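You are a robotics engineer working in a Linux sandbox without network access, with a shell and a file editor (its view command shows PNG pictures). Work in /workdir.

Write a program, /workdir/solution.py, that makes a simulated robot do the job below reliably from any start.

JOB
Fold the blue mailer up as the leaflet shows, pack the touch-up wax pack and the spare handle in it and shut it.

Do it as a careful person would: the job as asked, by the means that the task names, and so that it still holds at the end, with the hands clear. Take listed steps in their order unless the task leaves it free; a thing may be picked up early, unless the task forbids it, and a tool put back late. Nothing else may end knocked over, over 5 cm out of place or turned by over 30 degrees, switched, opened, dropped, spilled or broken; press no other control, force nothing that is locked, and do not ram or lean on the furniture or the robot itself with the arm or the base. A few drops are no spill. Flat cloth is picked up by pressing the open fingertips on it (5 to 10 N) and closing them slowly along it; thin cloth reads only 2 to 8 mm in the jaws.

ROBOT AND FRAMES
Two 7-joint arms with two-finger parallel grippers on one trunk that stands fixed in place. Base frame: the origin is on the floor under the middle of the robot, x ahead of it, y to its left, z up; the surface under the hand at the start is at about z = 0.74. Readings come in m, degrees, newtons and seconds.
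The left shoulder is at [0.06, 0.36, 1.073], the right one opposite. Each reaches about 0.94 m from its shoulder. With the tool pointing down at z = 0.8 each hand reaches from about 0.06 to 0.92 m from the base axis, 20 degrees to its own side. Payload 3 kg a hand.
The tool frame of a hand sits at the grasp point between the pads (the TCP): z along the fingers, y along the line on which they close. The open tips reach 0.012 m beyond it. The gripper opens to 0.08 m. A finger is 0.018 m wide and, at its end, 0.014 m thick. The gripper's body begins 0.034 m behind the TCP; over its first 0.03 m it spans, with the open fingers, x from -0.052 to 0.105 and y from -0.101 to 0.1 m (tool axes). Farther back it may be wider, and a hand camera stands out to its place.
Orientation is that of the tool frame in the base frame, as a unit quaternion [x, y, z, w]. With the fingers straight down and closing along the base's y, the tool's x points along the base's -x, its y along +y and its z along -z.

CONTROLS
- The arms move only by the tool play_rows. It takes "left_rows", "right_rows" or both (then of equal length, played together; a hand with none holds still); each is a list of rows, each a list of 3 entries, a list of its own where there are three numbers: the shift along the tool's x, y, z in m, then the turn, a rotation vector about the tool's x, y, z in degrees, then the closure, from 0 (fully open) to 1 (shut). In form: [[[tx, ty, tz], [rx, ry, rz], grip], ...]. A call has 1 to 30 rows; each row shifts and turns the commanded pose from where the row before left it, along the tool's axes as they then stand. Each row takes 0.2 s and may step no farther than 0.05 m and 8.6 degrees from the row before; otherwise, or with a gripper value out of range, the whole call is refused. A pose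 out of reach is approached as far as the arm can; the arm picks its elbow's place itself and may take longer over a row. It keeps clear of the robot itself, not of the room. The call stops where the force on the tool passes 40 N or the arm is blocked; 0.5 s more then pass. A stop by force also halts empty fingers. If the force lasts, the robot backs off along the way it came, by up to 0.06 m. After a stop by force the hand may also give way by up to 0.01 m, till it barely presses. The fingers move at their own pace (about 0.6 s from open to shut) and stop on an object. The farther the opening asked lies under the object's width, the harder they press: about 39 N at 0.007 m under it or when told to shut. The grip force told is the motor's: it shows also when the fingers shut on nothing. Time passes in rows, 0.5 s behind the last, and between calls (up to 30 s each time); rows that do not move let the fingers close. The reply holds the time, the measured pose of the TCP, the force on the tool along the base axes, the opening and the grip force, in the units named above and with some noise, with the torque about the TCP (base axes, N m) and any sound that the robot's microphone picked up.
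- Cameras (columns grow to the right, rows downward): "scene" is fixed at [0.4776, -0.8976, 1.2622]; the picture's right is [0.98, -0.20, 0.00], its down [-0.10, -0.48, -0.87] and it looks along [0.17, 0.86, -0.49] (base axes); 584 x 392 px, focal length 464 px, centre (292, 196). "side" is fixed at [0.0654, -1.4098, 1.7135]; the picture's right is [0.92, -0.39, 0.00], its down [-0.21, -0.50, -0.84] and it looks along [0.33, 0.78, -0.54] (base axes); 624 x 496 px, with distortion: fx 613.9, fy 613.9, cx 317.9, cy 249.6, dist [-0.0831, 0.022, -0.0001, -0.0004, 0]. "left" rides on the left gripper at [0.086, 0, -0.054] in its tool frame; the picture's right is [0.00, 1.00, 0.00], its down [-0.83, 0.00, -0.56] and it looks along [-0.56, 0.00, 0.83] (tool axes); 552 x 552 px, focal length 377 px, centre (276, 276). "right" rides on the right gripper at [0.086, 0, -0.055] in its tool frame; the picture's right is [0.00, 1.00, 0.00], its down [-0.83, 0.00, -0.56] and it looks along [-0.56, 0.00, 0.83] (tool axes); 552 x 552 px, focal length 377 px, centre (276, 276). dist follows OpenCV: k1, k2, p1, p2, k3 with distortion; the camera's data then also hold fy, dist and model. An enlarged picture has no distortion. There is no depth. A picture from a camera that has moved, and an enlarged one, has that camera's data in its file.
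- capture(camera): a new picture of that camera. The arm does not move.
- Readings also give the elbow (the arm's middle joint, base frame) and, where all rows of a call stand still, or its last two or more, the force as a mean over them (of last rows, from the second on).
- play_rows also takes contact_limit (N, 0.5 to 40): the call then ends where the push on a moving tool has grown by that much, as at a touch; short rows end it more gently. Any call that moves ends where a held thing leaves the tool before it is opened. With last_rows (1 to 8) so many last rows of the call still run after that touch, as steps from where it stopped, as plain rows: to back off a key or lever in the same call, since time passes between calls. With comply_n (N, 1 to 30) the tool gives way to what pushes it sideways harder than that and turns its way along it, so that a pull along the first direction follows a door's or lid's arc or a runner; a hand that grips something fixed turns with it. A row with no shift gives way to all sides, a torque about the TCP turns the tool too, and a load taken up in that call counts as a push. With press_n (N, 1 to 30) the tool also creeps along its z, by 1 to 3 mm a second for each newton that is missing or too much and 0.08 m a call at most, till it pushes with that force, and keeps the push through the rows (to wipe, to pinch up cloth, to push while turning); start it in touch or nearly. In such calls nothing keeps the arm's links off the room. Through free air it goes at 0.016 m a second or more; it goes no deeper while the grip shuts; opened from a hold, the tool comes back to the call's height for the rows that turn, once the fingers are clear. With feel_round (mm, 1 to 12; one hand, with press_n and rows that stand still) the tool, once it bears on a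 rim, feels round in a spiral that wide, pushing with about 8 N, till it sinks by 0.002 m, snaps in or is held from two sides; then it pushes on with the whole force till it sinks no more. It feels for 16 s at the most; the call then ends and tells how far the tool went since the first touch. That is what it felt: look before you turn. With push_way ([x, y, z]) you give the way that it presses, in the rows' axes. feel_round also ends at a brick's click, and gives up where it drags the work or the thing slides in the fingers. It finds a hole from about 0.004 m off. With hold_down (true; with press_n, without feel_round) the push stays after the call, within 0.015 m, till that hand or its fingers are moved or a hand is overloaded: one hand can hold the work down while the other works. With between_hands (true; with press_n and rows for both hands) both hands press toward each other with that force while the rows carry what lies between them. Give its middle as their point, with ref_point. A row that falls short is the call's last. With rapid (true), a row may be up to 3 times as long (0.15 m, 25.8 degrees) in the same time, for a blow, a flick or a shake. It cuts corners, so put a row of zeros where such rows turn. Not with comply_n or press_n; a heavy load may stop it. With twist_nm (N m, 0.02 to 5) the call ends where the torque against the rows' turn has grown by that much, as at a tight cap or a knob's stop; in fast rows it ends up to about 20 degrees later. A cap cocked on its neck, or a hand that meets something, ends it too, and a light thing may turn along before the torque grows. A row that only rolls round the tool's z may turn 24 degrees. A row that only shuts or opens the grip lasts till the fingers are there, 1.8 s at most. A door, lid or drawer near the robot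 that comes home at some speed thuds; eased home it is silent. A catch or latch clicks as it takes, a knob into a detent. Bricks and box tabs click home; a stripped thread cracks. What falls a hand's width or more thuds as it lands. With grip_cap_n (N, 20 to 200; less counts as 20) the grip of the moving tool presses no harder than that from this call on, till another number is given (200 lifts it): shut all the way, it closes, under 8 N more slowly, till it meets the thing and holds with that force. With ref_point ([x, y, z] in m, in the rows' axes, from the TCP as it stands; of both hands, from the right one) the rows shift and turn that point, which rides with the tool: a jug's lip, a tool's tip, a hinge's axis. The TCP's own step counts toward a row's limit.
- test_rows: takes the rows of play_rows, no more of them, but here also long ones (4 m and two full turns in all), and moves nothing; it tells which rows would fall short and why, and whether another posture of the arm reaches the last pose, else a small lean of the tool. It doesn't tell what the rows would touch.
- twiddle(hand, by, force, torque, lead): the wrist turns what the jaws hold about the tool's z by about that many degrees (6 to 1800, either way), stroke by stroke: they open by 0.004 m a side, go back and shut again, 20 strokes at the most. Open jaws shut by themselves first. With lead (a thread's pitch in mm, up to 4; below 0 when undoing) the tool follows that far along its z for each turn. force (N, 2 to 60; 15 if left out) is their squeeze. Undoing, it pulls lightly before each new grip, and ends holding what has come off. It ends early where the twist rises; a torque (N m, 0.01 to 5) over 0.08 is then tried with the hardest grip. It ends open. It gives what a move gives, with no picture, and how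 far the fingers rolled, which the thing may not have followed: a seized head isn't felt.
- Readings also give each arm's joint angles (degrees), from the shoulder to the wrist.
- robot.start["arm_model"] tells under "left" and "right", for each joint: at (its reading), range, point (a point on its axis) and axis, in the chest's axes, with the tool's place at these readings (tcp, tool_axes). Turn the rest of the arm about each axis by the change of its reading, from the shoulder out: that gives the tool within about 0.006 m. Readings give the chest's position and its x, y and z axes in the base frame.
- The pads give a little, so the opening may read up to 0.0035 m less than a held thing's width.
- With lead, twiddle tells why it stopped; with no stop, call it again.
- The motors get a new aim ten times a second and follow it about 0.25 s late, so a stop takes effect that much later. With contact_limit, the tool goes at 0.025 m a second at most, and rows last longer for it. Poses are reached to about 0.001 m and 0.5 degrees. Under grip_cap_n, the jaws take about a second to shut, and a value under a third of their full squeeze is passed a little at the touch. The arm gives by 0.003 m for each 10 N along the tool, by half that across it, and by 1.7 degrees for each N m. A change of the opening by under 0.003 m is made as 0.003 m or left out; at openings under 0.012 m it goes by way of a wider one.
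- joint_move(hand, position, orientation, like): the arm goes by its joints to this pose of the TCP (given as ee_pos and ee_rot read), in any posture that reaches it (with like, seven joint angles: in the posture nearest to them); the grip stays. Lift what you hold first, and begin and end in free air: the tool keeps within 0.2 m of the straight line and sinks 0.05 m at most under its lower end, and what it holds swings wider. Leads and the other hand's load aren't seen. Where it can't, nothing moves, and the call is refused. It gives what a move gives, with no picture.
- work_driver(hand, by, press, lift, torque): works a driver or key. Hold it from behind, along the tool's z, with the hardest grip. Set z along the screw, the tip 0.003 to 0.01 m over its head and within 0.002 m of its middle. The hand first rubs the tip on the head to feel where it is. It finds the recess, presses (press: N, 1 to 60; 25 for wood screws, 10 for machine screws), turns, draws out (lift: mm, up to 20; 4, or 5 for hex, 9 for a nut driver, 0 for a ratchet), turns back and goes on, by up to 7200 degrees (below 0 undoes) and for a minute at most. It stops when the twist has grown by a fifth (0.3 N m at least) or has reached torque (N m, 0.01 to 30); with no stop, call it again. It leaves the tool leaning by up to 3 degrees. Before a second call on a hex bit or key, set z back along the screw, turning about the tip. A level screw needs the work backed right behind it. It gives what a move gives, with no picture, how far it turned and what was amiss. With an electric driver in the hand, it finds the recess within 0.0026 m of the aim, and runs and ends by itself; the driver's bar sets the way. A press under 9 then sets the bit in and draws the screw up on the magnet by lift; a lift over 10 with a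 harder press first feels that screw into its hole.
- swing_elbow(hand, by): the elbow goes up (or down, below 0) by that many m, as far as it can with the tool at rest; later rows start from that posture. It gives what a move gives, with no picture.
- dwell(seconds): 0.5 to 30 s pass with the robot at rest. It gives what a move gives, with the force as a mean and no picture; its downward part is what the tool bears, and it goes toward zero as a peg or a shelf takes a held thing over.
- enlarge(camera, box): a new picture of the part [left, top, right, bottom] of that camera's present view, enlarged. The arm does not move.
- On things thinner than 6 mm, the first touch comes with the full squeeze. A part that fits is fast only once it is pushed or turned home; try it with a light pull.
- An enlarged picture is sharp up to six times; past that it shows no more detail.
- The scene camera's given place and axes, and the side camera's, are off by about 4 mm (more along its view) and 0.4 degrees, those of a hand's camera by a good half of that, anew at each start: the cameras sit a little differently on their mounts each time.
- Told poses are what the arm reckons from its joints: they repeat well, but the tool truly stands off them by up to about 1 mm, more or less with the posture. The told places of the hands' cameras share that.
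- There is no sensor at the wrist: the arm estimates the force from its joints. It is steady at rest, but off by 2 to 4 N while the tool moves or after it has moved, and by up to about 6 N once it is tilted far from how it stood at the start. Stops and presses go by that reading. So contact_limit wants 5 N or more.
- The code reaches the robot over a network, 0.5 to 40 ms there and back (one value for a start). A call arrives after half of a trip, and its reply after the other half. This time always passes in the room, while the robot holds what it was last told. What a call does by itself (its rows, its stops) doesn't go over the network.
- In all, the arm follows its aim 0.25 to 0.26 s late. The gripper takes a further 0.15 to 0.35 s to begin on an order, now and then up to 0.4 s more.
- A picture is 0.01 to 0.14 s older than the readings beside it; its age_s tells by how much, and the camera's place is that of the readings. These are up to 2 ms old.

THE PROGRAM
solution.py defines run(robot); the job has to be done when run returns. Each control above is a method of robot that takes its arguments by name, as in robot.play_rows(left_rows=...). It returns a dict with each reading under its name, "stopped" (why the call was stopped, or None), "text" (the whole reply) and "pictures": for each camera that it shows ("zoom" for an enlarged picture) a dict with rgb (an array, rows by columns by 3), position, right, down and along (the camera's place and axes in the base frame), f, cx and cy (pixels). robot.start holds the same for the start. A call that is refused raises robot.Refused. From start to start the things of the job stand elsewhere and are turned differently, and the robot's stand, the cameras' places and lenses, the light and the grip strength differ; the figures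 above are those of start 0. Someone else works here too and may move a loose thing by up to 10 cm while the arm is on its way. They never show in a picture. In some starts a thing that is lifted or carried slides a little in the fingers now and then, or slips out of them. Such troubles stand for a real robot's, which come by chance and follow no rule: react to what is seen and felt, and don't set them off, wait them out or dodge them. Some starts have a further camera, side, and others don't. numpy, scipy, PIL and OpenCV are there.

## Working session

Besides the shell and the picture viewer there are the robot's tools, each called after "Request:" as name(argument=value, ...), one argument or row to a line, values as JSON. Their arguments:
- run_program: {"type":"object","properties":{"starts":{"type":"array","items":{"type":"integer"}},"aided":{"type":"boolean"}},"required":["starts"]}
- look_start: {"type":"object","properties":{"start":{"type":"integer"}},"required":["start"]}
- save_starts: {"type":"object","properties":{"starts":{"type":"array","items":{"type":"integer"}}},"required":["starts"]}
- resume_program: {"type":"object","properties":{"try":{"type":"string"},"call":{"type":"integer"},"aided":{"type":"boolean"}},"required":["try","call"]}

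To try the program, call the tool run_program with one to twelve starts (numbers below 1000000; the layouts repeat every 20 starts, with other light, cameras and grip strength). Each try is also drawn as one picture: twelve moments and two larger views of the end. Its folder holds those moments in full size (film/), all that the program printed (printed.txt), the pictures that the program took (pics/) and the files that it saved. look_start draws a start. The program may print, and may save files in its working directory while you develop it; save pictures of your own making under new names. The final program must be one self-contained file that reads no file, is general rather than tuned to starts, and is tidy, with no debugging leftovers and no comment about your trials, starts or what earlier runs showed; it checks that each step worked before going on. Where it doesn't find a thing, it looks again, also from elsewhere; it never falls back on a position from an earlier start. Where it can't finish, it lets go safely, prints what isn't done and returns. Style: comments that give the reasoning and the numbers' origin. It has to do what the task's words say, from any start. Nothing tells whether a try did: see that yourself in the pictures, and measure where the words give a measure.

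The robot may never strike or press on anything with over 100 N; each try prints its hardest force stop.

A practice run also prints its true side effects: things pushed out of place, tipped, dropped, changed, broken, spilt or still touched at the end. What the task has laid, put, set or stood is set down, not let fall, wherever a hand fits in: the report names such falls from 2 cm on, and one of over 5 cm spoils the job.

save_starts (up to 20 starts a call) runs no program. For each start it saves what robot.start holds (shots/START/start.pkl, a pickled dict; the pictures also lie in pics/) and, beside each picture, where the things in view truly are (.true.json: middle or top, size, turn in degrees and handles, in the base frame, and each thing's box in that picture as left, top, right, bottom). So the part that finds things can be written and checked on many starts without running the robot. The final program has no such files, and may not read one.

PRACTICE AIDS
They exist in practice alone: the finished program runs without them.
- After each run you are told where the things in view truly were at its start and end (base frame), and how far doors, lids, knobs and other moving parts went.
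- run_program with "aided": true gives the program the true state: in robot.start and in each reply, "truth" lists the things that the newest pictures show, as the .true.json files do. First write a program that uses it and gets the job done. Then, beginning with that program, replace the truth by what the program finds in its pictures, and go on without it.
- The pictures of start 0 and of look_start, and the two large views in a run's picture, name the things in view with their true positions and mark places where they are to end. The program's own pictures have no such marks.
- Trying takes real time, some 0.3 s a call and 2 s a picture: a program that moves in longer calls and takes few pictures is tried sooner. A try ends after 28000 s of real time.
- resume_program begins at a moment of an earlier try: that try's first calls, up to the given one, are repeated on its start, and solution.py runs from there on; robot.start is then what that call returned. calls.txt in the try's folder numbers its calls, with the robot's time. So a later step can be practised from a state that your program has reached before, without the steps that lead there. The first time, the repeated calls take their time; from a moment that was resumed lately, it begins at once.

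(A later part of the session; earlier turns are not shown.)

Request:
run_program(
  starts=[310,315,320,321,322,323,324,325,326,327,328,329],
)

```text
start 310: the program ran to its end; ended at 990 s after 587 calls; force stops 0; side effects: none; picture: runs/093_start310/film.png
truly, at the start (base frame, m): blue mailer middle [0.719, -0.121, 0.741], turned 117.0 degrees; touch-up wax pack middle [0.651, -0.392, 0.749], turned -32.0 degrees; blue mailer inside top [0.716, -0.123, 0.743], turned 117.0 degrees; spare handle middle [0.641, 0.242, 0.749], turned 126.0 degrees; blue mailer left lid wing middle [0.616, -0.29, 0.741], turned to 0.0 degrees (shut 90.0, open 0.0); blue mailer left back ear middle [0.696, -0.26, 0.741], turned to 0.0 degrees (shut 90.0, open 0.0); blue mailer tuck flap middle [0.499, -0.232, 0.741], turned to -0.0 degrees (shut 90.0, open 0.0); blue mailer lid middle [0.57, -0.196, 0.741], turned to -0.0 degrees (shut 90.0, open 0.0); blue mailer back wall middle [0.644, -0.159, 0.741], turned to -0.0 degrees (shut 90.0, open 0.0); blue mailer left wall top middle [0.79, -0.262, 0.741], turned to 0.0 degrees (shut 90.0, open 0.0); blue mailer left outer wall middle [0.775, -0.232, 0.741], turned to -0.0 degrees (shut 90.0, open 0.0); blue mailer left inner wall middle [0.805, -0.292, 0.741], turned to 0.0 degrees (shut 90.0, open 0.0); blue mailer right inner wall middle [0.634, 0.05, 0.741], turned to 0.0 degrees (shut 90.0, open 0.0); blue mailer right lid wing middle [0.523, -0.103, 0.741], turned to 0.0 degrees (shut 90.0, open 0.0); blue mailer right wall top middle [0.649, 0.02, 0.741], turned to 0.0 degrees (shut 90.0, open 0.0); blue mailer right back ear middle [0.594, -0.057, 0.741], turned to 0.0 degrees (shut 90.0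, open 0.0)
truly, at the end (base frame, m): blue mailer middle [0.638, -0.001, 0.741], turned -89.0 degrees; touch-up wax pack middle [0.664, -0.003, 0.752], turned 89.0 degrees; blue mailer inside top [0.642, -0.001, 0.743], turned -89.0 degrees; spare handle middle [0.628, 0.001, 0.752], turned 89.0 degrees; blue mailer right wall top middle [0.639, -0.092, 0.803], turned to 88.5 degrees (shut 90.0, open 0.0); blue mailer left wall top middle [0.636, 0.089, 0.803], turned to 88.4 degrees (shut 90.0, open 0.0); blue mailer right back ear middle [0.668, -0.091, 0.77], turned to 89.5 degrees (shut 90.0, open 0.0); blue mailer left back ear middle [0.666, 0.089, 0.77], turned to 89.5 degrees (shut 90.0, open 0.0); blue mailer right lid wing middle [0.64, -0.082, 0.778], turned to 93.4 degrees (shut 90.0, open 0.0); blue mailer left lid wing middle [0.637, 0.08, 0.778], turned to 91.9 degrees (shut 90.0, open 0.0); blue mailer right outer wall middle [0.639, -0.095, 0.772], turned to 89.5 degrees (shut 90.0, open 0.0); blue mailer right inner wall middle [0.639, -0.088, 0.773], turned to 90.9 degrees (shut 90.0, open 0.0); blue mailer left outer wall middle [0.636, 0.092, 0.772], turned to 89.5 degrees (shut 90.0, open 0.0); blue mailer left inner wall middle [0.636, 0.085, 0.773], turned to 90.9 degrees (shut 90.0, open 0.0); blue mailer right front ear middle [0.608, -0.092, 0.771], turned to 89.5 degrees (shut 90.0, open 0.0); blue mailer left front ear middle [0.606, 0.088, 0.771], turned to 89.5 degrees (shut 90.0, open 0.0)
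truly, parts that move: blue mailer left lid wing turns from 90 (shut) to 0 (open) degrees: 0 at the start, 0 to 160.6 on the way, 91.9 at the end; blue mailer left back ear turns from 90 (shut) to 0 (open) degrees: 0 at the start, -27.8 to 148.5 on the way, 89.5 at the end; blue mailer tuck flap turns from 90 (shut) to 0 (open) degrees: -0 at the start, -0 to 117.5 on the way, 88.2 at the end; blue mailer lid turns from 90 (shut) to 0 (open) degrees: -0 at the start, -106.2 to 91.3 on the way, 91.3 at the end; blue mailer back wall turns from 90 (shut) to 0 (open) degrees: -0 at the start, -0 to 148.1 on the way, 91.2 at the end; blue mailer left wall top turns from 90 (shut) to 0 (open) degrees: 0 at the start, 0 to 99.4 on the way, 88.4 at the end; blue mailer left outer wall turns from 90 (shut) to 0 (open) degrees: -0 at the start, -0 to 90.4 on the way, 89.5 at the end; blue mailer left inner wall turns from 90 (shut) to 0 (open) degrees: 0 at the start, 0 to 108.1 on the way, 90.9 at the end
The mailer is folded, packed and shut.

start 315: the program ran to its end; ended at 1016 s after 589 calls; force stops 0; side effects: none; picture: runs/093_start315/film.png
truly, at the start (base frame, m): blue mailer middle [0.694, -0.038, 0.741], turned 135.0 degrees; touch-up wax pack middle [0.878, -0.341, 0.749], turned 117.0 degrees; blue mailer inside top [0.691, -0.04, 0.743], turned 135.0 degrees; spare handle middle [0.771, 0.381, 0.749], turned 7.0 degrees; blue mailer left lid wing middle [0.65, -0.23, 0.741], turned to 0.0 degrees (shut 90.0, open 0.0); blue mailer right inner wall middle [0.558, 0.097, 0.741], turned to 0.0 degrees (shut 90.0, open 0.0); blue mailer lid middle [0.576, -0.157, 0.741], turned to -0.0 degrees (shut 90.0, open 0.0); blue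 mailer right front ear middle [0.672, 0.102, 0.741], turned to -0.0 degrees (shut 90.0, open 0.0); blue mailer tuck flap middle [0.52, -0.213, 0.741], turned to -0.0 degrees (shut 90.0, open 0.0); blue mailer left back ear middle [0.716, -0.177, 0.741], turned to 0.0 degrees (shut 90.0, open 0.0); blue mailer right wall top middle [0.582, 0.074, 0.741], turned to 0.0 degrees (shut 90.0, open 0.0); blue mailer back wall middle [0.634, -0.098, 0.741], turned to -0.0 degrees (shut 90.0, open 0.0); blue mailer right outer wall middle [0.606, 0.05, 0.741], turned to -0.0 degrees (shut 90.0, open 0.0); blue mailer left outer wall middle [0.782, -0.125, 0.741], turned to -0.0 degrees (shut 90.0, open 0.0); blue mailer right lid wing middle [0.502, -0.083, 0.741], turned to 0.0 degrees (shut 90.0, open 0.0); blue mailer left wall top middle [0.806, -0.149, 0.741], turned to 0.0 degrees (shut 90.0, open 0.0)
truly, at the end (base frame, m): blue mailer middle [0.638, 0.001, 0.741], turned -89.0 degrees; touch-up wax pack middle [0.664, -0.001, 0.752], turned -91.0 degrees; blue mailer inside top [0.642, 0.001, 0.743], turned -89.0 degrees; spare handle middle [0.629, 0.005, 0.752], turned 89.0 degrees; blue mailer right wall top middle [0.639, -0.089, 0.803], turned to 88.4 degrees (shut 90.0, open 0.0); blue mailer left wall top middle [0.637, 0.092, 0.803], turned to 89.3 degrees (shut 90.0, open 0.0); blue mailer right back ear middle [0.669, -0.088, 0.77], turned to 89.5 degrees (shut 90.0, open 0.0); blue mailer left back ear middle [0.667, 0.092, 0.77], turned to 89.5 degrees (shut 90.0, open 0.0); blue mailer right lid wing middle [0.64, -0.079, 0.778], turned to 95.1 degrees (shut 90.0, open 0.0); blue mailer left lid wing middle [0.638, 0.083, 0.778], turned to 92.3 degrees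 (shut 90.0, open 0.0); blue mailer right outer wall middle [0.639, -0.092, 0.772], turned to 89.5 degrees (shut 90.0, open 0.0); blue mailer right inner wall middle [0.639, -0.085, 0.773], turned to 91.0 degrees (shut 90.0, open 0.0); blue mailer left outer wall middle [0.637, 0.095, 0.772], turned to 89.5 degrees (shut 90.0, open 0.0); blue mailer left inner wall middle [0.637, 0.088, 0.773], turned to 90.0 degrees (shut 90.0, open 0.0); blue mailer right front ear middle [0.608, -0.089, 0.771], turned to 89.5 degrees (shut 90.0, open 0.0); blue mailer lid middle [0.638, 0.001, 0.8], turned to 91.3 degrees (shut 90.0, open 0.0)
truly, parts that move: blue mailer left lid wing turns from 90 (shut) to 0 (open) degrees: 0 at the start, -0.1 to 161.1 on the way, 92.3 at the end; blue mailer right inner wall turns from 90 (shut) to 0 (open) degrees: 0 at the start, 0 to 108 on the way, 91 at the end; blue mailer lid turns from 90 (shut) to 0 (open) degrees: -0 at the start, -106.6 to 91.3 on the way, 91.3 at the end; blue mailer right front ear turns from 90 (shut) to 0 (open) degrees: -0 at the start, -0 to 155.2 on the way, 89.5 at the end; blue mailer tuck flap turns from 90 (shut) to 0 (open) degrees: -0 at the start, -2.7 to 119 on the way, 88.3 at the end; blue mailer left back ear turns from 90 (shut) to 0 (open) degrees: 0 at the start, -27.8 to 151.7 on the way, 89.5 at the end; blue mailer right wall top turns from 90 (shut) to 0 (open) degrees: 0 at the start, -0.2 to 96.4 on the way, 88.4 at the end; blue mailer back wall turns from 90 (shut) to 0 (open) degrees: -0 at the start, -0 to 148 on the way, 91.2 at the end
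The mailer is folded, packed and shut.

start 320: the program ran to its end; ended at 1000 s after 585 calls; force stops 0; side effects: none; picture: runs/093_start320/film.png
truly, at the start (base frame, m): blue mailer middle [0.578, -0.051, 0.741], turned -142.0 degrees; touch-up wax pack middle [0.622, -0.421, 0.749], turned 110.0 degrees; blue mailer inside top [0.581, -0.055, 0.743], turned -142.0 degrees; spare handle middle [0.597, 0.211, 0.749], turned 175.0 degrees; blue mailer left front ear middle [0.616, 0.084, 0.741], turned to -0.0 degrees (shut 90.0, open 0.0); blue mailer left inner wall middle [0.728, 0.067, 0.741], turned to 0.0 degrees (shut 90.0, open 0.0); blue mailer left wall top middle [0.702, 0.047, 0.741], turned to 0.0 degrees (shut 90.0, open 0.0); blue mailer left outer wall middle [0.675, 0.026, 0.741], turned to -0.0 degrees (shut 90.0, open 0.0); blue mailer front wall middle [0.526, 0.015, 0.741], turned to 0.0 degrees (shut 90.0, open 0.0); blue mailer right inner wall middle [0.429, -0.17, 0.741], turned to -0.0 degrees (shut 90.0, open 0.0); blue mailer right wall top middle [0.455, -0.15, 0.741], turned to -0.0 degrees (shut 90.0, open 0.0); blue mailer right back ear middle [0.541, -0.187, 0.741], turned to 0.0 degrees (shut 90.0, open 0.0); blue mailer left back ear middle [0.719, -0.046, 0.741], turned to 0.0 degrees (shut 90.0, open 0.0); blue mailer right lid wing middle [0.601, -0.248, 0.741], turned to 0.0 degrees (shut 90.0, open 0.0); blue mailer right outer wall middle [0.481, -0.129, 0.741], turned to -0.0 degrees (shut 90.0, open 0.0); blue mailer right front ear middle [0.438, -0.057, 0.741], turned to -0.0 degrees (shut 90.0, open 0.0)
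truly, at the end (base frame, m): blue mailer middle [0.603, -0.003, 0.741], turned -91.0 degrees; touch-up wax pack middle [0.63, -0.006, 0.752], turned -90.0 degrees; blue mailer inside top [0.607, -0.003, 0.743], turned -91.0 degrees; spare handle middle [0.595, -0.001, 0.752], turned 91.0 degrees; blue mailer left wall top middle [0.604, 0.087, 0.803], turned to 87.9 degrees (shut 90.0, open 0.0); blue mailer right wall top middle [0.602, -0.093, 0.803], turned to 88.6 degrees (shut 90.0, open 0.0); blue mailer right back ear middle [0.631, -0.093, 0.77], turned to 89.5 degrees (shut 90.0, open 0.0); blue mailer left back ear middle [0.634, 0.087, 0.77], turned to 89.5 degrees (shut 90.0, open 0.0); blue mailer left lid wing middle [0.605, 0.077, 0.778], turned to 94.2 degrees (shut 90.0, open 0.0); blue mailer right lid wing middle [0.603, -0.084, 0.778], turned to 92.7 degrees (shut 90.0, open 0.0); blue mailer left outer wall middle [0.604, 0.091, 0.772], turned to 89.5 degrees (shut 90.0, open 0.0); blue mailer right outer wall middle [0.602, -0.096, 0.772], turned to 89.5 degrees (shut 90.0, open 0.0); blue mailer left inner wall middle [0.604, 0.083, 0.773], turned to 91.4 degrees (shut 90.0, open 0.0); blue mailer right inner wall middle [0.602, -0.089, 0.773], turned to 90.7 degrees (shut 90.0, open 0.0); blue mailer left front ear middle [0.573, 0.088, 0.771], turned to 89.5 degrees (shut 90.0, open 0.0); blue mailer right front ear middle [0.571, -0.093, 0.771], turned to 89.5 degrees (shut 90.0, open 0.0)
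truly, parts that move: blue mailer left front ear turns from 90 (shut) to 0 (open) degrees: -0 at the start, -0.4 to 150.5 on the way, 89.5 at the end; blue mailer left inner wall turns from 90 (shut) to 0 (open) degrees: 0 at the start, 0 to 109.6 on the way, 91.4 at the end; blue mailer left wall top turns from 90 (shut) to 0 (open) degrees: 0 at the start, 0 to 99.3 on the way, 87.9 at the end; blue mailer left outer wall turns from 90 (shut) to 0 (open) degrees: -0 at the start, -0.3 to 90.4 on the way, 89.5 at the end; blue mailer front wall turns from 90 (shut) to 0 (open) degrees: 0 at the start, 0 to 134.2 on the way, 89.2 at the end; blue mailer right inner wall turns from 90 (shut) to 0 (open) degrees: -0 at the start, -0 to 109.9 on the way, 90.7 at the end; blue mailer right wall top turns from 90 (shut) to 0 (open) degrees: -0 at the start, -0.1 to 98.1 on the way, 88.6 at the end; blue mailer right back ear turns from 90 (shut) to 0 (open) degrees: 0 at the start, -29.2 to 153.5 on the way, 89.5 at the end
The mailer is folded, packed and shut.

start 321: the program ran to its end; ended at 1241 s after 787 calls; force stops 0; side effects: none; picture: runs/093_start321/film.png
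truly, at the start (base frame, m): blue mailer middle [0.618, 0.028, 0.741], turned -172.0 degrees; touch-up wax pack middle [0.531, -0.269, 0.749], turned -47.0 degrees; blue mailer inside top [0.618, 0.024, 0.743], turned -172.0 degrees; spare handle middle [0.684, 0.35, 0.749], turned 131.0 degrees; blue mailer front wall middle [0.606, 0.112, 0.741], turned to 0.0 degrees (shut 90.0, open 0.0); blue mailer right front ear middle [0.493, 0.094, 0.741], turned to -0.0 degrees (shut 90.0, open 0.0); blue mailer tuck flap middle [0.654, -0.216, 0.741], turned to -0.0 degrees (shut 90.0, open 0.0); blue mailer left front ear middle [0.718, 0.127, 0.741], turned to -0.0 degrees (shut 90.0, open 0.0); blue mailer right lid wing middle [0.539, -0.153, 0.741], turned to 0.0 degrees (shut 90.0, open 0.0); blue mailer lid middle [0.643, -0.137, 0.741], turned to -0.0 degrees (shut 90.0, open 0.0); blue mailer right outer wall middle [0.495, 0.01, 0.741], turned to -0.0 degrees (shut 90.0, open 0.0); blue mailer right wall top middle [0.462, 0.005, 0.741], turned to -0.0 degrees (shut 90.0, open 0.0); blue mailer right inner wall middle [0.429, 0.0, 0.741], turned to -0.0 degrees (shut 90.0, open 0.0); blue mailer left lid wing middle [0.746, -0.122, 0.741], turned to 0.0 degrees (shut 90.0, open 0.0); blue mailer back wall middle [0.63, -0.055, 0.741], turned to -0.0 degrees (shut 90.0, open 0.0); blue mailer right back ear middle [0.518, -0.071, 0.741], turned to 0.0 degrees (shut 90.0, open 0.0)
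truly, at the end (base frame, m): blue mailer middle [0.598, 0.0, 0.741], turned -91.0 degrees; touch-up wax pack middle [0.624, -0.003, 0.752], turned 91.0 degrees; blue mailer inside top [0.602, 0.0, 0.743], turned -91.0 degrees; spare handle middle [0.588, 0.002, 0.752], turned 93.0 degrees; blue mailer right wall top middle [0.597, -0.09, 0.803], turned to 89.3 degrees (shut 90.0, open 0.0); blue mailer left wall top middle [0.599, 0.09, 0.803], turned to 89.1 degrees (shut 90.0, open 0.0); blue mailer right back ear middle [0.627, -0.091, 0.77], turned to 89.5 degrees (shut 90.0, open 0.0); blue mailer left back ear middle [0.628, 0.09, 0.77], turned to 89.5 degrees (shut 90.0, open 0.0); blue mailer right lid wing middle [0.598, -0.08, 0.778], turned to 94.6 degrees (shut 90.0, open 0.0); blue mailer left lid wing middle [0.6, 0.081, 0.778], turned to 92.2 degrees (shut 90.0, open 0.0); blue mailer right outer wall middle [0.597, -0.094, 0.772], turned to 89.5 degrees (shut 90.0, open 0.0); blue mailer left outer wall middle [0.599, 0.093, 0.772], turned to 89.5 degrees (shut 90.0, open 0.0); blue mailer right inner wall middle [0.597, -0.087, 0.773], turned to 90.0 degrees (shut 90.0, open 0.0); blue mailer left inner wall middle [0.599, 0.086, 0.773], turned to 90.3 degrees (shut 90.0, open 0.0); blue mailer left front ear middle [0.568, 0.09, 0.771], turned to 89.5 degrees (shut 90.0, open 0.0); blue mailer right front ear middle [0.567, -0.09, 0.771], turned to 89.5 degrees (shut 90.0, open 0.0)
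truly, parts that move: blue mailer front wall turns from 90 (shut) to 0 (open) degrees: 0 at the start, 0 to 134.2 on the way, 89.2 at the end; blue mailer right front ear turns from 90 (shut) to 0 (open) degrees: -0 at the start, -0.1 to 149.2 on the way, 89.5 at the end; blue mailer tuck flap turns from 90 (shut) to 0 (open) degrees: -0 at the start, -2.7 to 120.6 on the way, 88.3 at the end; blue mailer left front ear turns from 90 (shut) to 0 (open) degrees: -0 at the start, -0.2 to 148.1 on the way, 89.5 at the end; blue mailer right lid wing turns from 90 (shut) to 0 (open) degrees: 0 at the start, -0.2 to 164.8 on the way, 94.6 at the end; blue mailer lid turns from 90 (shut) to 0 (open) degrees: -0 at the start, -107.1 to 91.3 on the way, 91.3 at the end; blue mailer right outer wall turns from 90 (shut) to 0 (open) degrees: -0 at the start, -0.5 to 90.4 on the way, 89.5 at the end; blue mailer right wall top turns from 90 (shut) to 0 (open) degrees: -0 at the start, -0.2 to 98.7 on the way, 89.3 at the end
setting the wax pack aside: stopped in row 8 (right hand): the held th
packing the handle: stopped in row 4 (left hand): the held thing left 
packing the handle: stopped in row 9 (left hand): the held thing left 
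packing the handle: the left hand fell short of its aim
The mailer is folded, packed and shut.

start 322: the program ran to its end; ended at 1023 s after 611 calls; force stops 0; side effects: none; picture: runs/093_start322/film.png
truly, at the start (base frame, m): blue mailer middle [0.614, 0.023, 0.741], turned -56.0 degrees; touch-up wax pack middle [0.643, -0.27, 0.749], turned -83.0 degrees; blue mailer inside top [0.618, 0.025, 0.743], turned -56.0 degrees; spare handle middle [0.814, 0.302, 0.749], turned -153.0 degrees; blue mailer right front ear middle [0.609, -0.118, 0.741], turned to -0.0 degrees (shut 90.0, open 0.0); blue mailer front wall middle [0.544, -0.024, 0.741], turned to 0.0 degrees (shut 90.0, open 0.0); blue mailer left inner wall middle [0.507, 0.182, 0.741], turned to 0.0 degrees (shut 90.0, open 0.0); blue mailer left back ear middle [0.62, 0.164, 0.741], turned to 0.0 degrees (shut 90.0, open 0.0); blue mailer left wall top middle [0.526, 0.154, 0.741], turned to 0.0 degrees (shut 90.0, open 0.0); blue mailer left lid wing middle [0.695, 0.204, 0.741], turned to 0.0 degrees (shut 90.0, open 0.0); blue mailer right outer wall middle [0.684, -0.08, 0.741], turned to -0.0 degrees (shut 90.0, open 0.0); blue mailer left outer wall middle [0.545, 0.126, 0.741], turned to -0.0 degrees (shut 90.0, open 0.0); blue mailer right wall top middle [0.703, -0.108, 0.741], turned to 0.0 degrees (shut 90.0, open 0.0); blue mailer right inner wall middle [0.721, -0.135, 0.741], turned to 0.0 degrees (shut 90.0, open 0.0); blue mailer left front ear middle [0.482, 0.071, 0.741], turned to -0.0 degrees (shut 90.0, open 0.0); blue mailer back wall middle [0.684, 0.071, 0.741], turned to -0.0 degrees (shut 90.0, open 0.0)
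truly, at the end (base frame, m): blue mailer middle [0.635, -0.004, 0.741], turned -91.0 degrees; touch-up wax pack middle [0.66, -0.007, 0.752], turned 89.0 degrees; blue mailer inside top [0.639, -0.004, 0.743], turned -91.0 degrees; spare handle middle [0.625, -0.002, 0.752], turned 89.0 degrees; blue mailer left wall top middle [0.637, 0.086, 0.803], turned to 88.2 degrees (shut 90.0, open 0.0); blue mailer right wall top middle [0.634, -0.094, 0.803], turned to 87.2 degrees (shut 90.0, open 0.0); blue mailer left back ear middle [0.666, 0.085, 0.77], turned to 89.5 degrees (shut 90.0, open 0.0); blue mailer right back ear middle [0.664, -0.095, 0.77], turned to 89.5 degrees (shut 90.0, open 0.0); blue mailer left lid wing middle [0.638, 0.077, 0.778], turned to 91.8 degrees (shut 90.0, open 0.0); blue mailer right lid wing middle [0.635, -0.085, 0.778], turned to 92.9 degrees (shut 90.0, open 0.0); blue mailer left outer wall middle [0.637, 0.089, 0.772], turned to 89.5 degrees (shut 90.0, open 0.0); blue mailer left inner wall middle [0.637, 0.082, 0.773], turned to 91.1 degrees (shut 90.0, open 0.0); blue mailer right outer wall middle [0.634, -0.098, 0.772], turned to 89.6 degrees (shut 90.0, open 0.0); blue mailer right inner wall middle [0.634, -0.091, 0.773], turned to 92.1 degrees (shut 90.0, open 0.0); blue mailer left front ear middle [0.606, 0.086, 0.771], turned to 89.5 degrees (shut 90.0, open 0.0); blue mailer right front ear middle [0.603, -0.094, 0.771], turned to 89.5 degrees (shut 90.0, open 0.0)
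truly, parts that move: blue mailer right front ear turns from 90 (shut) to 0 (open) degrees: -0 at the start, -0 to 154.3 on the way, 89.5 at the end; blue mailer front wall turns from 90 (shut) to 0 (open) degrees: 0 at the start, 0 to 134 on the way, 89.2 at the end; blue mailer left inner wall turns from 90 (shut) to 0 (open) degrees: 0 at the start, 0 to 111.1 on the way, 91.1 at the end; blue mailer left back ear turns from 90 (shut) to 0 (open) degrees: 0 at the start, -26.8 to 151.4 on the way, 89.5 at the end; blue mailer left wall top turns from 90 (shut) to 0 (open) degrees: 0 at the start, -0.1 to 99.3 on the way, 88.2 at the end; blue mailer left lid wing turns from 90 (shut) to 0 (open) degrees: 0 at the start, -0.1 to 160 on the way, 91.8 at the end; blue mailer right outer wall turns from 90 (shut) to 0 (open) degrees: -0 at the start, -0 to 90.4 on the way, 89.6 at the end; blue mailer left outer wall turns from 90 (shut) to 0 (open) degrees: -0 at the start, -0.5 to 90.4 on the way, 89.5 at the end
The mailer is folded, packed and shut.

start 323: the program ran to its end; ended at 985 s after 577 calls; force stops 0; side effects: none; picture: runs/093_start323/film.png
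truly, at the start (base frame, m): blue mailer middle [0.641, -0.166, 0.741], turned 132.0 degrees; touch-up wax pack middle [0.522, -0.475, 0.749], turned 132.0 degrees; blue mailer inside top [0.638, -0.169, 0.743], turned 132.0 degrees; spare handle middle [0.646, 0.172, 0.749], turned 1.0 degrees; blue mailer tuck flap middle [0.458, -0.332, 0.741], turned to -0.0 degrees (shut 90.0, open 0.0); blue mailer lid middle [0.517, -0.279, 0.741], turned to -0.0 degrees (shut 90.0, open 0.0); blue mailer left lid wing middle [0.587, -0.356, 0.741], turned to 0.0 degrees (shut 90.0, open 0.0); blue mailer right lid wing middle [0.447, -0.202, 0.741], turned to 0.0 degrees (shut 90.0, open 0.0); blue mailer back wall middle [0.579, -0.223, 0.741], turned to -0.0 degrees (shut 90.0, open 0.0); blue mailer right front ear middle [0.627, -0.026, 0.741], turned to -0.0 degrees (shut 90.0, open 0.0); blue mailer left back ear middle [0.656, -0.306, 0.741], turned to 0.0 degrees (shut 90.0, open 0.0); blue mailer right back ear middle [0.503, -0.138, 0.741], turned to 0.0 degrees (shut 90.0, open 0.0); blue mailer right inner wall middle [0.513, -0.025, 0.741], turned to 0.0 degrees (shut 90.0, open 0.0); blue mailer right wall top middle [0.535, -0.049, 0.741], turned to 0.0 degrees (shut 90.0, open 0.0); blue mailer right outer wall middle [0.558, -0.074, 0.741], turned to -0.0 degrees (shut 90.0, open 0.0); blue mailer front wall middle [0.704, -0.11, 0.741], turned to 0.0 degrees (shut 90.0, open 0.0)
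truly, at the end (base frame, m): blue mailer middle [0.603, -0.004, 0.741], turned -91.0 degrees; touch-up wax pack middle [0.632, -0.005, 0.752], turned -93.0 degrees; blue mailer inside top [0.607, -0.005, 0.743], turned -91.0 degrees; spare handle middle [0.594, -0.002, 0.752], turned 88.0 degrees; blue mailer left wall top middle [0.605, 0.086, 0.803], turned to 88.5 degrees (shut 90.0, open 0.0); blue mailer right wall top middle [0.601, -0.095, 0.803], turned to 88.3 degrees (shut 90.0, open 0.0); blue mailer left back ear middle [0.635, 0.085, 0.77], turned to 89.5 degrees (shut 90.0, open 0.0); blue mailer right back ear middle [0.631, -0.095, 0.77], turned to 89.5 degrees (shut 90.0, open 0.0); blue mailer left lid wing middle [0.606, 0.077, 0.778], turned to 91.6 degrees (shut 90.0, open 0.0); blue mailer right lid wing middle [0.602, -0.085, 0.778], turned to 92.7 degrees (shut 90.0, open 0.0); blue mailer left outer wall middle [0.605, 0.089, 0.772], turned to 89.5 degrees (shut 90.0, open 0.0); blue mailer right outer wall middle [0.601, -0.098, 0.772], turned to 89.5 degrees (shut 90.0, open 0.0); blue mailer left inner wall middle [0.605, 0.082, 0.773], turned to 90.8 degrees (shut 90.0, open 0.0); blue mailer right inner wall middle [0.601, -0.091, 0.773], turned to 91.1 degrees (shut 90.0, open 0.0); blue mailer left front ear middle [0.575, 0.086, 0.771], turned to 89.5 degrees (shut 90.0, open 0.0); blue mailer right front ear middle [0.57, -0.094, 0.771], turned to 89.5 degrees (shut 90.0, open 0.0)
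truly, parts that move: blue mailer tuck flap turns from 90 (shut) to 0 (open) degrees: -0 at the start, -1.2 to 117.7 on the way, 88.3 at the end; blue mailer lid turns from 90 (shut) to 0 (open) degrees: -0 at the start, -106.5 to 91.3 on the way, 91.3 at the end; blue mailer left lid wing turns from 90 (shut) to 0 (open) degrees: 0 at the start, 0 to 159.9 on the way, 91.6 at the end; blue mailer right lid wing turns from 90 (shut) to 0 (open) degrees: 0 at the start, 0 to 161.5 on the way, 92.7 at the end; blue mailer back wall turns from 90 (shut) to 0 (open) degrees: -0 at the start, -0 to 149.3 on the way, 91.2 at the end; blue mailer right front ear turns from 90 (shut) to 0 (open) degrees: -0 at the start, -0 to 153 on the way, 89.5 at the end; blue mailer left back ear turns from 90 (shut) to 0 (open) degrees: 0 at the start, -31.1 to 151.2 on the way, 89.5 at the end; blue mailer right back ear turns from 90 (shut) to 0 (open) degrees: 0 at the start, -31.1 to 150.1 on the way, 89.5 at the end
The mailer is folded, packed and shut.

start 324: the program ran to its end; ended at 1050 s after 640 calls; force stops 0; side effects: none; picture: runs/093_start324/film.png
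truly, at the start (base frame, m): blue mailer middle [0.612, -0.032, 0.741], turned -85.0 degrees; touch-up wax pack middle [0.697, -0.341, 0.749], turned 76.0 degrees; blue mailer inside top [0.616, -0.032, 0.743], turned -85.0 degrees; spare handle middle [0.811, 0.152, 0.749], turned -1.0 degrees; blue mailer left inner wall middle [0.597, 0.159, 0.741], turned to 0.0 degrees (shut 90.0, open 0.0); blue mailer left front ear middle [0.52, 0.075, 0.741], turned to -0.0 degrees (shut 90.0, open 0.0); blue mailer left wall top middle [0.599, 0.125, 0.741], turned to 0.0 degrees (shut 90.0, open 0.0); blue mailer left outer wall middle [0.602, 0.092, 0.741], turned to -0.0 degrees (shut 90.0, open 0.0); blue mailer right inner wall middle [0.628, -0.222, 0.741], turned to 0.0 degrees (shut 90.0, open 0.0); blue mailer right wall top middle [0.625, -0.189, 0.741], turned to 0.0 degrees (shut 90.0, open 0.0); blue mailer left back ear middle [0.686, 0.088, 0.741], turned to 0.0 degrees (shut 90.0, open 0.0); blue mailer front wall middle [0.528, -0.039, 0.741], turned to 0.0 degrees (shut 90.0, open 0.0); blue mailer right outer wall middle [0.622, -0.156, 0.741], turned to -0.0 degrees (shut 90.0, open 0.0); blue mailer right front ear middle [0.539, -0.152, 0.741], turned to -0.0 degrees (shut 90.0, open 0.0); blue mailer right back ear middle [0.704, -0.138, 0.741], turned to 0.0 degrees (shut 90.0, open 0.0); blue mailer back wall middle [0.697, -0.025, 0.741], turned to -0.0 degrees (shut 90.0, open 0.0)
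truly, at the end (base frame, m): blue mailer middle [0.596, -0.003, 0.741], turned -91.0 degrees; touch-up wax pack middle [0.619, -0.004, 0.752], turned 90.0 degrees; blue mailer inside top [0.6, -0.003, 0.743], turned -91.0 degrees; spare handle middle [0.585, -0.001, 0.752], turned 90.0 degrees; blue mailer left wall top middle [0.598, 0.087, 0.803], turned to 88.7 degrees (shut 90.0, open 0.0); blue mailer right wall top middle [0.595, -0.094, 0.803], turned to 88.7 degrees (shut 90.0, open 0.0); blue mailer left back ear middle [0.627, 0.086, 0.77], turned to 89.5 degrees (shut 90.0, open 0.0); blue mailer right back ear middle [0.624, -0.094, 0.77], turned to 89.5 degrees (shut 90.0, open 0.0); blue mailer left lid wing middle [0.598, 0.077, 0.778], turned to 92.8 degrees (shut 90.0, open 0.0); blue mailer right lid wing middle [0.596, -0.084, 0.778], turned to 93.1 degrees (shut 90.0, open 0.0); blue mailer left outer wall middle [0.598, 0.09, 0.772], turned to 89.5 degrees (shut 90.0, open 0.0); blue mailer right outer wall middle [0.594, -0.097, 0.772], turned to 89.5 degrees (shut 90.0, open 0.0); blue mailer left inner wall middle [0.597, 0.083, 0.773], turned to 90.6 degrees (shut 90.0, open 0.0); blue mailer right inner wall middle [0.595, -0.09, 0.773], turned to 90.7 degrees (shut 90.0, open 0.0); blue mailer left front ear middle [0.567, 0.087, 0.771], turned to 89.5 degrees (shut 90.0, open 0.0); blue mailer right front ear middle [0.564, -0.093, 0.771], turned to 89.5 degrees (shut 90.0, open 0.0)
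truly, parts that move: blue mailer left inner wall turns from 90 (shut) to 0 (open) degrees: 0 at the start, 0 to 106.9 on the way, 90.6 at the end; blue mailer left front ear turns from 90 (shut) to 0 (open) degrees: -0 at the start, -0 to 153 on the way, 89.5 at the end; blue mailer left wall top turns from 90 (shut) to 0 (open) degrees: 0 at the start, -0.2 to 99.3 on the way, 88.7 at the end; blue mailer left outer wall turns from 90 (shut) to 0 (open) degrees: -0 at the start, -0.9 to 90.4 on the way, 89.5 at the end; blue mailer right inner wall turns from 90 (shut) to 0 (open) degrees: 0 at the start, 0 to 109.8 on the way, 90.7 at the end; blue mailer right wall top turns from 90 (shut) to 0 (open) degrees: 0 at the start, 0 to 98.8 on the way, 88.7 at the end; blue mailer left back ear turns from 90 (shut) to 0 (open) degrees: 0 at the start, -28.5 to 151.8 on the way, 89.5 at the end; blue mailer front wall turns from 90 (shut) to 0 (open) degrees: 0 at the start, 0 to 132.5 on the way, 89.2 at the end
The mailer is folded, packed and shut.

start 325: the program ran to its end; ended at 1054 s after 634 calls; force stops 0; side effects: none; picture: runs/093_start325/film.png
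truly, at the start (base frame, m): blue mailer middle [0.592, -0.147, 0.741], turned -66.0 degrees; touch-up wax pack middle [0.54, -0.447, 0.749], turned -150.0 degrees; blue mailer inside top [0.596, -0.146, 0.743], turned -66.0 degrees; spare handle middle [0.711, 0.24, 0.749], turned -163.0 degrees; blue mailer left inner wall middle [0.515, 0.027, 0.741], turned to 0.0 degrees (shut 90.0, open 0.0); blue mailer left wall top middle [0.528, -0.003, 0.741], turned to 0.0 degrees (shut 90.0, open 0.0); blue mailer left outer wall middle [0.542, -0.034, 0.741], turned to -0.0 degrees (shut 90.0, open 0.0); blue mailer left front ear middle [0.47, -0.077, 0.741], turned to -0.0 degrees (shut 90.0, open 0.0); blue mailer left back ear middle [0.622, -0.01, 0.741], turned to 0.0 degrees (shut 90.0, open 0.0); blue mailer right front ear middle [0.562, -0.285, 0.741], turned to -0.0 degrees (shut 90.0, open 0.0); blue mailer right inner wall middle [0.67, -0.322, 0.741], turned to 0.0 degrees (shut 90.0, open 0.0); blue mailer right wall top middle [0.656, -0.292, 0.741], turned to 0.0 degrees (shut 90.0, open 0.0); blue mailer right outer wall middle [0.643, -0.261, 0.741], turned to -0.0 degrees (shut 90.0, open 0.0); blue mailer left lid wing middle [0.703, 0.016, 0.741], turned to 0.0 degrees (shut 90.0, open 0.0); blue mailer front wall middle [0.515, -0.181, 0.741], turned to 0.0 degrees (shut 90.0, open 0.0); blue mailer right back ear middle [0.714, -0.218, 0.741], turned to 0.0 degrees (shut 90.0, open 0.0)
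truly, at the end (base frame, m): blue mailer middle [0.597, -0.003, 0.741], turned -91.0 degrees; touch-up wax pack middle [0.622, -0.004, 0.752], turned -93.0 degrees; blue mailer inside top [0.601, -0.003, 0.743], turned -91.0 degrees; spare handle middle [0.586, -0.002, 0.752], turned 87.0 degrees; blue mailer right wall top middle [0.597, -0.093, 0.803], turned to 88.1 degrees (shut 90.0, open 0.0); blue mailer left wall top middle [0.598, 0.087, 0.803], turned to 88.2 degrees (shut 90.0, open 0.0); blue mailer right back ear middle [0.626, -0.094, 0.77], turned to 89.5 degrees (shut 90.0, open 0.0); blue mailer left back ear middle [0.628, 0.087, 0.77], turned to 89.5 degrees (shut 90.0, open 0.0); blue mailer right lid wing middle [0.597, -0.084, 0.778], turned to 91.8 degrees (shut 90.0, open 0.0); blue mailer left lid wing middle [0.599, 0.079, 0.778], turned to 89.0 degrees (shut 90.0, open 0.0); blue mailer right outer wall middle [0.597, -0.097, 0.772], turned to 89.5 degrees (shut 90.0, open 0.0); blue mailer left outer wall middle [0.598, 0.09, 0.772], turned to 89.5 degrees (shut 90.0, open 0.0); blue mailer right inner wall middle [0.597, -0.09, 0.773], turned to 91.2 degrees (shut 90.0, open 0.0); blue mailer left inner wall middle [0.598, 0.083, 0.773], turned to 91.1 degrees (shut 90.0, open 0.0); blue mailer right front ear middle [0.566, -0.093, 0.771], turned to 89.5 degrees (shut 90.0, open 0.0); blue mailer left front ear middle [0.568, 0.087, 0.771], turned to 89.5 degrees (shut 90.0, open 0.0)
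truly, parts that move: blue mailer left inner wall turns from 90 (shut) to 0 (open) degrees: 0 at the start, 0 to 110.2 on the way, 91.1 at the end; blue mailer left wall top turns from 90 (shut) to 0 (open) degrees: 0 at the start, -0.1 to 99.2 on the way, 88.2 at the end; blue mailer left outer wall turns from 90 (shut) to 0 (open) degrees: -0 at the start, -0.3 to 90.4 on the way, 89.5 at the end; blue mailer left front ear turns from 90 (shut) to 0 (open) degrees: -0 at the start, -0 to 152.2 on the way, 89.5 at the end; blue mailer left back ear turns from 90 (shut) to 0 (open) degrees: 0 at the start, -28.3 to 151.5 on the way, 89.5 at the end; blue mailer right front ear turns from 90 (shut) to 0 (open) degrees: -0 at the start, -0.1 to 155.2 on the way, 89.5 at the end; blue mailer right inner wall turns from 90 (shut) to 0 (open) degrees: 0 at the start, 0 to 107.8 on the way, 91.2 at the end; blue mailer right wall top turns from 90 (shut) to 0 (open) degrees: 0 at the start, 0 to 96.7 on the way, 88.1 at the end
The mailer is folded, packed and shut.

start 326: the program ran to its end; ended at 1038 s after 607 calls; force stops 0; side effects: none; picture: runs/093_start326/film.png
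truly, at the start (base frame, m): blue mailer middle [0.582, 0.053, 0.741], turned -140.0 degrees; touch-up wax pack middle [0.666, -0.348, 0.749], turned 30.0 degrees; blue mailer inside top [0.585, 0.05, 0.743], turned -140.0 degrees; spare handle middle [0.74, 0.389, 0.749], turned 68.0 degrees; blue mailer right lid wing middle [0.611, -0.143, 0.741], turned to 0.0 degrees (shut 90.0, open 0.0); blue mailer lid middle [0.69, -0.075, 0.741], turned to -0.0 degrees (shut 90.0, open 0.0); blue mailer tuck flap middle [0.741, -0.136, 0.741], turned to -0.0 degrees (shut 90.0, open 0.0); blue mailer right back ear middle [0.549, -0.084, 0.741], turned to 0.0 degrees (shut 90.0, open 0.0); blue mailer back wall middle [0.637, -0.012, 0.741], turned to -0.0 degrees (shut 90.0, open 0.0); blue mailer right outer wall middle [0.488, -0.027, 0.741], turned to -0.0 degrees (shut 90.0, open 0.0); blue mailer right wall top middle [0.462, -0.049, 0.741], turned to -0.0 degrees (shut 90.0, open 0.0); blue mailer left lid wing middle [0.77, -0.008, 0.741], turned to 0.0 degrees (shut 90.0, open 0.0); blue mailer right inner wall middle [0.436, -0.07, 0.741], turned to -0.0 degrees (shut 90.0, open 0.0); blue mailer left front ear middle [0.616, 0.19, 0.741], turned to -0.0 degrees (shut 90.0, open 0.0); blue mailer left back ear middle [0.723, 0.063, 0.741], turned to 0.0 degrees (shut 90.0, open 0.0); blue mailer left inner wall middle [0.729, 0.176, 0.741], turned to 0.0 degrees (shut 90.0, open 0.0)
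truly, at the end (base frame, m): blue mailer middle [0.601, -0.001, 0.741], turned -90.0 degrees; touch-up wax pack middle [0.628, -0.006, 0.752], turned 87.0 degrees; blue mailer inside top [0.605, -0.001, 0.743], turned -90.0 degrees; spare handle middle [0.592, 0.002, 0.752], turned 87.0 degrees; blue mailer right wall top middle [0.601, -0.091, 0.803], turned to 88.8 degrees (shut 90.0, open 0.0); blue mailer left wall top middle [0.601, 0.089, 0.803], turned to 88.2 degrees (shut 90.0, open 0.0); blue mailer right back ear middle [0.631, -0.091, 0.77], turned to 89.5 degrees (shut 90.0, open 0.0); blue mailer left back ear middle [0.63, 0.089, 0.77], turned to 89.5 degrees (shut 90.0, open 0.0); blue mailer right lid wing middle [0.602, -0.081, 0.778], turned to 94.8 degrees (shut 90.0, open 0.0); blue mailer left lid wing middle [0.602, 0.08, 0.778], turned to 92.1 degrees (shut 90.0, open 0.0); blue mailer right outer wall middle [0.601, -0.095, 0.772], turned to 89.5 degrees (shut 90.0, open 0.0); blue mailer left outer wall middle [0.601, 0.092, 0.772], turned to 89.5 degrees (shut 90.0, open 0.0); blue mailer right inner wall middle [0.601, -0.088, 0.773], turned to 90.6 degrees (shut 90.0, open 0.0); blue mailer left inner wall middle [0.601, 0.085, 0.773], turned to 91.1 degrees (shut 90.0, open 0.0); blue mailer right front ear middle [0.571, -0.091, 0.771], turned to 89.5 degrees (shut 90.0, open 0.0); blue mailer left front ear middle [0.57, 0.089, 0.771], turned to 89.5 degrees (shut 90.0, open 0.0)
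truly, parts that move: blue mailer right lid wing turns from 90 (shut) to 0 (open) degrees: 0 at the start, -1.1 to 165.3 on the way, 94.8 at the end; blue mailer lid turns from 90 (shut) to 0 (open) degrees: -0 at the start, -106.8 to 91.3 on the way, 91.3 at the end; blue mailer tuck flap turns from 90 (shut) to 0 (open) degrees: -0 at the start, -0 to 119.9 on the way, 88.3 at the end; blue mailer right back ear turns from 90 (shut) to 0 (open) degrees: 0 at the start, -29.1 to 155.4 on the way, 89.5 at the end; blue mailer back wall turns from 90 (shut) to 0 (open) degrees: -0 at the start, -0 to 148.8 on the way, 91.2 at the end; blue mailer right outer wall turns from 90 (shut) to 0 (open) degrees: -0 at the start, -0.4 to 90.4 on the way, 89.5 at the end; blue mailer right wall top turns from 90 (shut) to 0 (open) degrees: -0 at the start, -0.2 to 98 on the way, 88.8 at the end; blue mailer left lid wing turns from 90 (shut) to 0 (open) degrees: 0 at the start, -0.1 to 160.3 on the way, 92.1 at the end
The mailer is folded, packed and shut.

start 327: the program ran to its end; ended at 1006 s after 602 calls; force stops 0; side effects: none; picture: runs/093_start327/film.png
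truly, at the start (base frame, m): blue mailer middle [0.685, 0.013, 0.741], turned 139.0 degrees; touch-up wax pack middle [0.832, -0.311, 0.749], turned 129.0 degrees; blue mailer inside top [0.682, 0.01, 0.743], turned 139.0 degrees; spare handle middle [0.539, 0.306, 0.749], turned 25.0 degrees; blue mailer right front ear middle [0.654, 0.15, 0.741], turned to -0.0 degrees (shut 90.0, open 0.0); blue mailer right inner wall middle [0.541, 0.139, 0.741], turned to 0.0 degrees (shut 90.0, open 0.0); blue mailer right wall top middle [0.566, 0.117, 0.741], turned to 0.0 degrees (shut 90.0, open 0.0); blue mailer right outer wall middle [0.592, 0.095, 0.741], turned to -0.0 degrees (shut 90.0, open 0.0); blue mailer tuck flap middle [0.522, -0.173, 0.741], turned to -0.0 degrees (shut 90.0, open 0.0); blue mailer lid middle [0.574, -0.113, 0.741], turned to -0.0 degrees (shut 90.0, open 0.0); blue mailer front wall middle [0.74, 0.076, 0.741], turned to 0.0 degrees (shut 90.0, open 0.0); blue mailer right lid wing middle [0.496, -0.045, 0.741], turned to 0.0 degrees (shut 90.0, open 0.0); blue mailer right back ear middle [0.545, 0.025, 0.741], turned to 0.0 degrees (shut 90.0, open 0.0); blue mailer left lid wing middle [0.653, -0.182, 0.741], turned to 0.0 degrees (shut 90.0, open 0.0); blue mailer back wall middle [0.629, -0.051, 0.741], turned to -0.0 degrees (shut 90.0, open 0.0); blue mailer left back ear middle [0.716, -0.125, 0.741], turned to 0.0 degrees (shut 90.0, open 0.0)
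truly, at the end (base frame, m): blue mailer middle [0.599, 0.0, 0.741], turned -90.0 degrees; touch-up wax pack middle [0.624, -0.004, 0.752], turned -91.0 degrees; blue mailer inside top [0.603, 0.0, 0.743], turned -90.0 degrees; spare handle middle [0.589, 0.002, 0.752], turned 89.0 degrees; blue mailer left wall top middle [0.6, 0.09, 0.803], turned to 88.4 degrees (shut 90.0, open 0.0); blue mailer right wall top middle [0.599, -0.091, 0.803], turned to 88.6 degrees (shut 90.0, open 0.0); blue mailer left back ear middle [0.629, 0.09, 0.77], turned to 89.5 degrees (shut 90.0, open 0.0); blue mailer right back ear middle [0.629, -0.091, 0.77], turned to 89.5 degrees (shut 90.0, open 0.0); blue mailer left lid wing middle [0.6, 0.081, 0.778], turned to 91.6 degrees (shut 90.0, open 0.0); blue mailer right lid wing middle [0.6, -0.081, 0.778], turned to 92.9 degrees (shut 90.0, open 0.0); blue mailer left outer wall middle [0.6, 0.093, 0.772], turned to 89.5 degrees (shut 90.0, open 0.0); blue mailer right outer wall middle [0.599, -0.094, 0.772], turned to 89.5 degrees (shut 90.0, open 0.0); blue mailer left inner wall middle [0.6, 0.086, 0.773], turned to 91.0 degrees (shut 90.0, open 0.0); blue mailer right inner wall middle [0.599, -0.087, 0.773], turned to 90.8 degrees (shut 90.0, open 0.0); blue mailer left front ear middle [0.569, 0.09, 0.771], turned to 89.5 degrees (shut 90.0, open 0.0); blue mailer right front ear middle [0.569, -0.09, 0.771], turned to 89.5 degrees (shut 90.0, open 0.0)
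truly, parts that move: blue mailer right front ear turns from 90 (shut) to 0 (open) degrees: -0 at the start, -0 to 152.1 on the way, 89.5 at the end; blue mailer right inner wall turns from 90 (shut) to 0 (open) degrees: 0 at the start, 0 to 111.8 on the way, 90.8 at the end; blue mailer right wall top turns from 90 (shut) to 0 (open) degrees: 0 at the start, -0.1 to 95.4 on the way, 88.6 at the end; blue mailer right outer wall turns from 90 (shut) to 0 (open) degrees: -0 at the start, -0.2 to 90.4 on the way, 89.5 at the end; blue mailer tuck flap turns from 90 (shut) to 0 (open) degrees: -0 at the start, -0 to 115.4 on the way, 88.3 at the end; blue mailer lid turns from 90 (shut) to 0 (open) degrees: -0 at the start, -106.2 to 91.3 on the way, 91.3 at the end; blue mailer front wall turns from 90 (shut) to 0 (open) degrees: 0 at the start, 0 to 134.1 on the way, 89.2 at the end; blue mailer right lid wing turns from 90 (shut) to 0 (open) degrees: 0 at the start, 0 to 162 on the way, 92.9 at the end
The mailer is folded, packed and shut.

start 328: the program ran to its end; ended at 984 s after 589 calls; force stops 0; side effects: none; picture: runs/093_start328/film.png
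truly, at the start (base frame, m): blue mailer middle [0.679, 0.167, 0.741], turned 136.0 degrees; touch-up wax pack middle [0.68, -0.315, 0.749], turned 66.0 degrees; blue mailer inside top [0.677, 0.164, 0.743], turned 136.0 degrees; spare handle middle [0.838, 0.312, 0.749], turned -75.0 degrees; blue mailer left lid wing middle [0.637, -0.026, 0.741], turned to 0.0 degrees (shut 90.0, open 0.0); blue mailer tuck flap middle [0.508, -0.01, 0.741], turned to -0.0 degrees (shut 90.0, open 0.0); blue mailer lid middle [0.563, 0.047, 0.741], turned to -0.0 degrees (shut 90.0, open 0.0); blue mailer right inner wall middle [0.542, 0.3, 0.741], turned to 0.0 degrees (shut 90.0, open 0.0); blue mailer left back ear middle [0.703, 0.028, 0.741], turned to 0.0 degrees (shut 90.0, open 0.0); blue mailer right wall top middle [0.566, 0.277, 0.741], turned to 0.0 degrees (shut 90.0, open 0.0); blue mailer right outer wall middle [0.59, 0.253, 0.741], turned to -0.0 degrees (shut 90.0, open 0.0); blue mailer right front ear middle [0.656, 0.306, 0.741], turned to -0.0 degrees (shut 90.0, open 0.0); blue mailer back wall middle [0.62, 0.106, 0.741], turned to -0.0 degrees (shut 90.0, open 0.0); blue mailer right back ear middle [0.54, 0.187, 0.741], turned to 0.0 degrees (shut 90.0, open 0.0); blue mailer right lid wing middle [0.488, 0.119, 0.741], turned to -0.0 degrees (shut 90.0, open 0.0); blue mailer left outer wall middle [0.768, 0.081, 0.741], turned to -0.0 degrees (shut 90.0, open 0.0)
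truly, at the end (base frame, m): blue mailer middle [0.647, -0.004, 0.741], turned -91.0 degrees; touch-up wax pack middle [0.672, -0.007, 0.752], turned 86.0 degrees; blue mailer inside top [0.651, -0.004, 0.743], turned -91.0 degrees; spare handle middle [0.636, -0.002, 0.752], turned 86.0 degrees; blue mailer left wall top middle [0.648, 0.086, 0.803], turned to 88.7 degrees (shut 90.0, open 0.0); blue mailer right wall top middle [0.646, -0.094, 0.803], turned to 88.3 degrees (shut 90.0, open 0.0); blue mailer left back ear middle [0.678, 0.085, 0.77], turned to 89.5 degrees (shut 90.0, open 0.0); blue mailer right back ear middle [0.675, -0.095, 0.77], turned to 89.5 degrees (shut 90.0, open 0.0); blue mailer left lid wing middle [0.649, 0.076, 0.778], turned to 94.2 degrees (shut 90.0, open 0.0); blue mailer right lid wing middle [0.647, -0.086, 0.778], turned to 91.8 degrees (shut 90.0, open 0.0); blue mailer left outer wall middle [0.648, 0.089, 0.772], turned to 89.5 degrees (shut 90.0, open 0.0); blue mailer right outer wall middle [0.646, -0.098, 0.772], turned to 89.5 degrees (shut 90.0, open 0.0); blue mailer left inner wall middle [0.648, 0.082, 0.773], turned to 90.6 degrees (shut 90.0, open 0.0); blue mailer right inner wall middle [0.646, -0.091, 0.773], turned to 91.0 degrees (shut 90.0, open 0.0); blue mailer left front ear middle [0.618, 0.086, 0.771], turned to 89.5 degrees (shut 90.0, open 0.0); blue mailer right front ear middle [0.615, -0.094, 0.771], turned to 89.5 degrees (shut 90.0, open 0.0)
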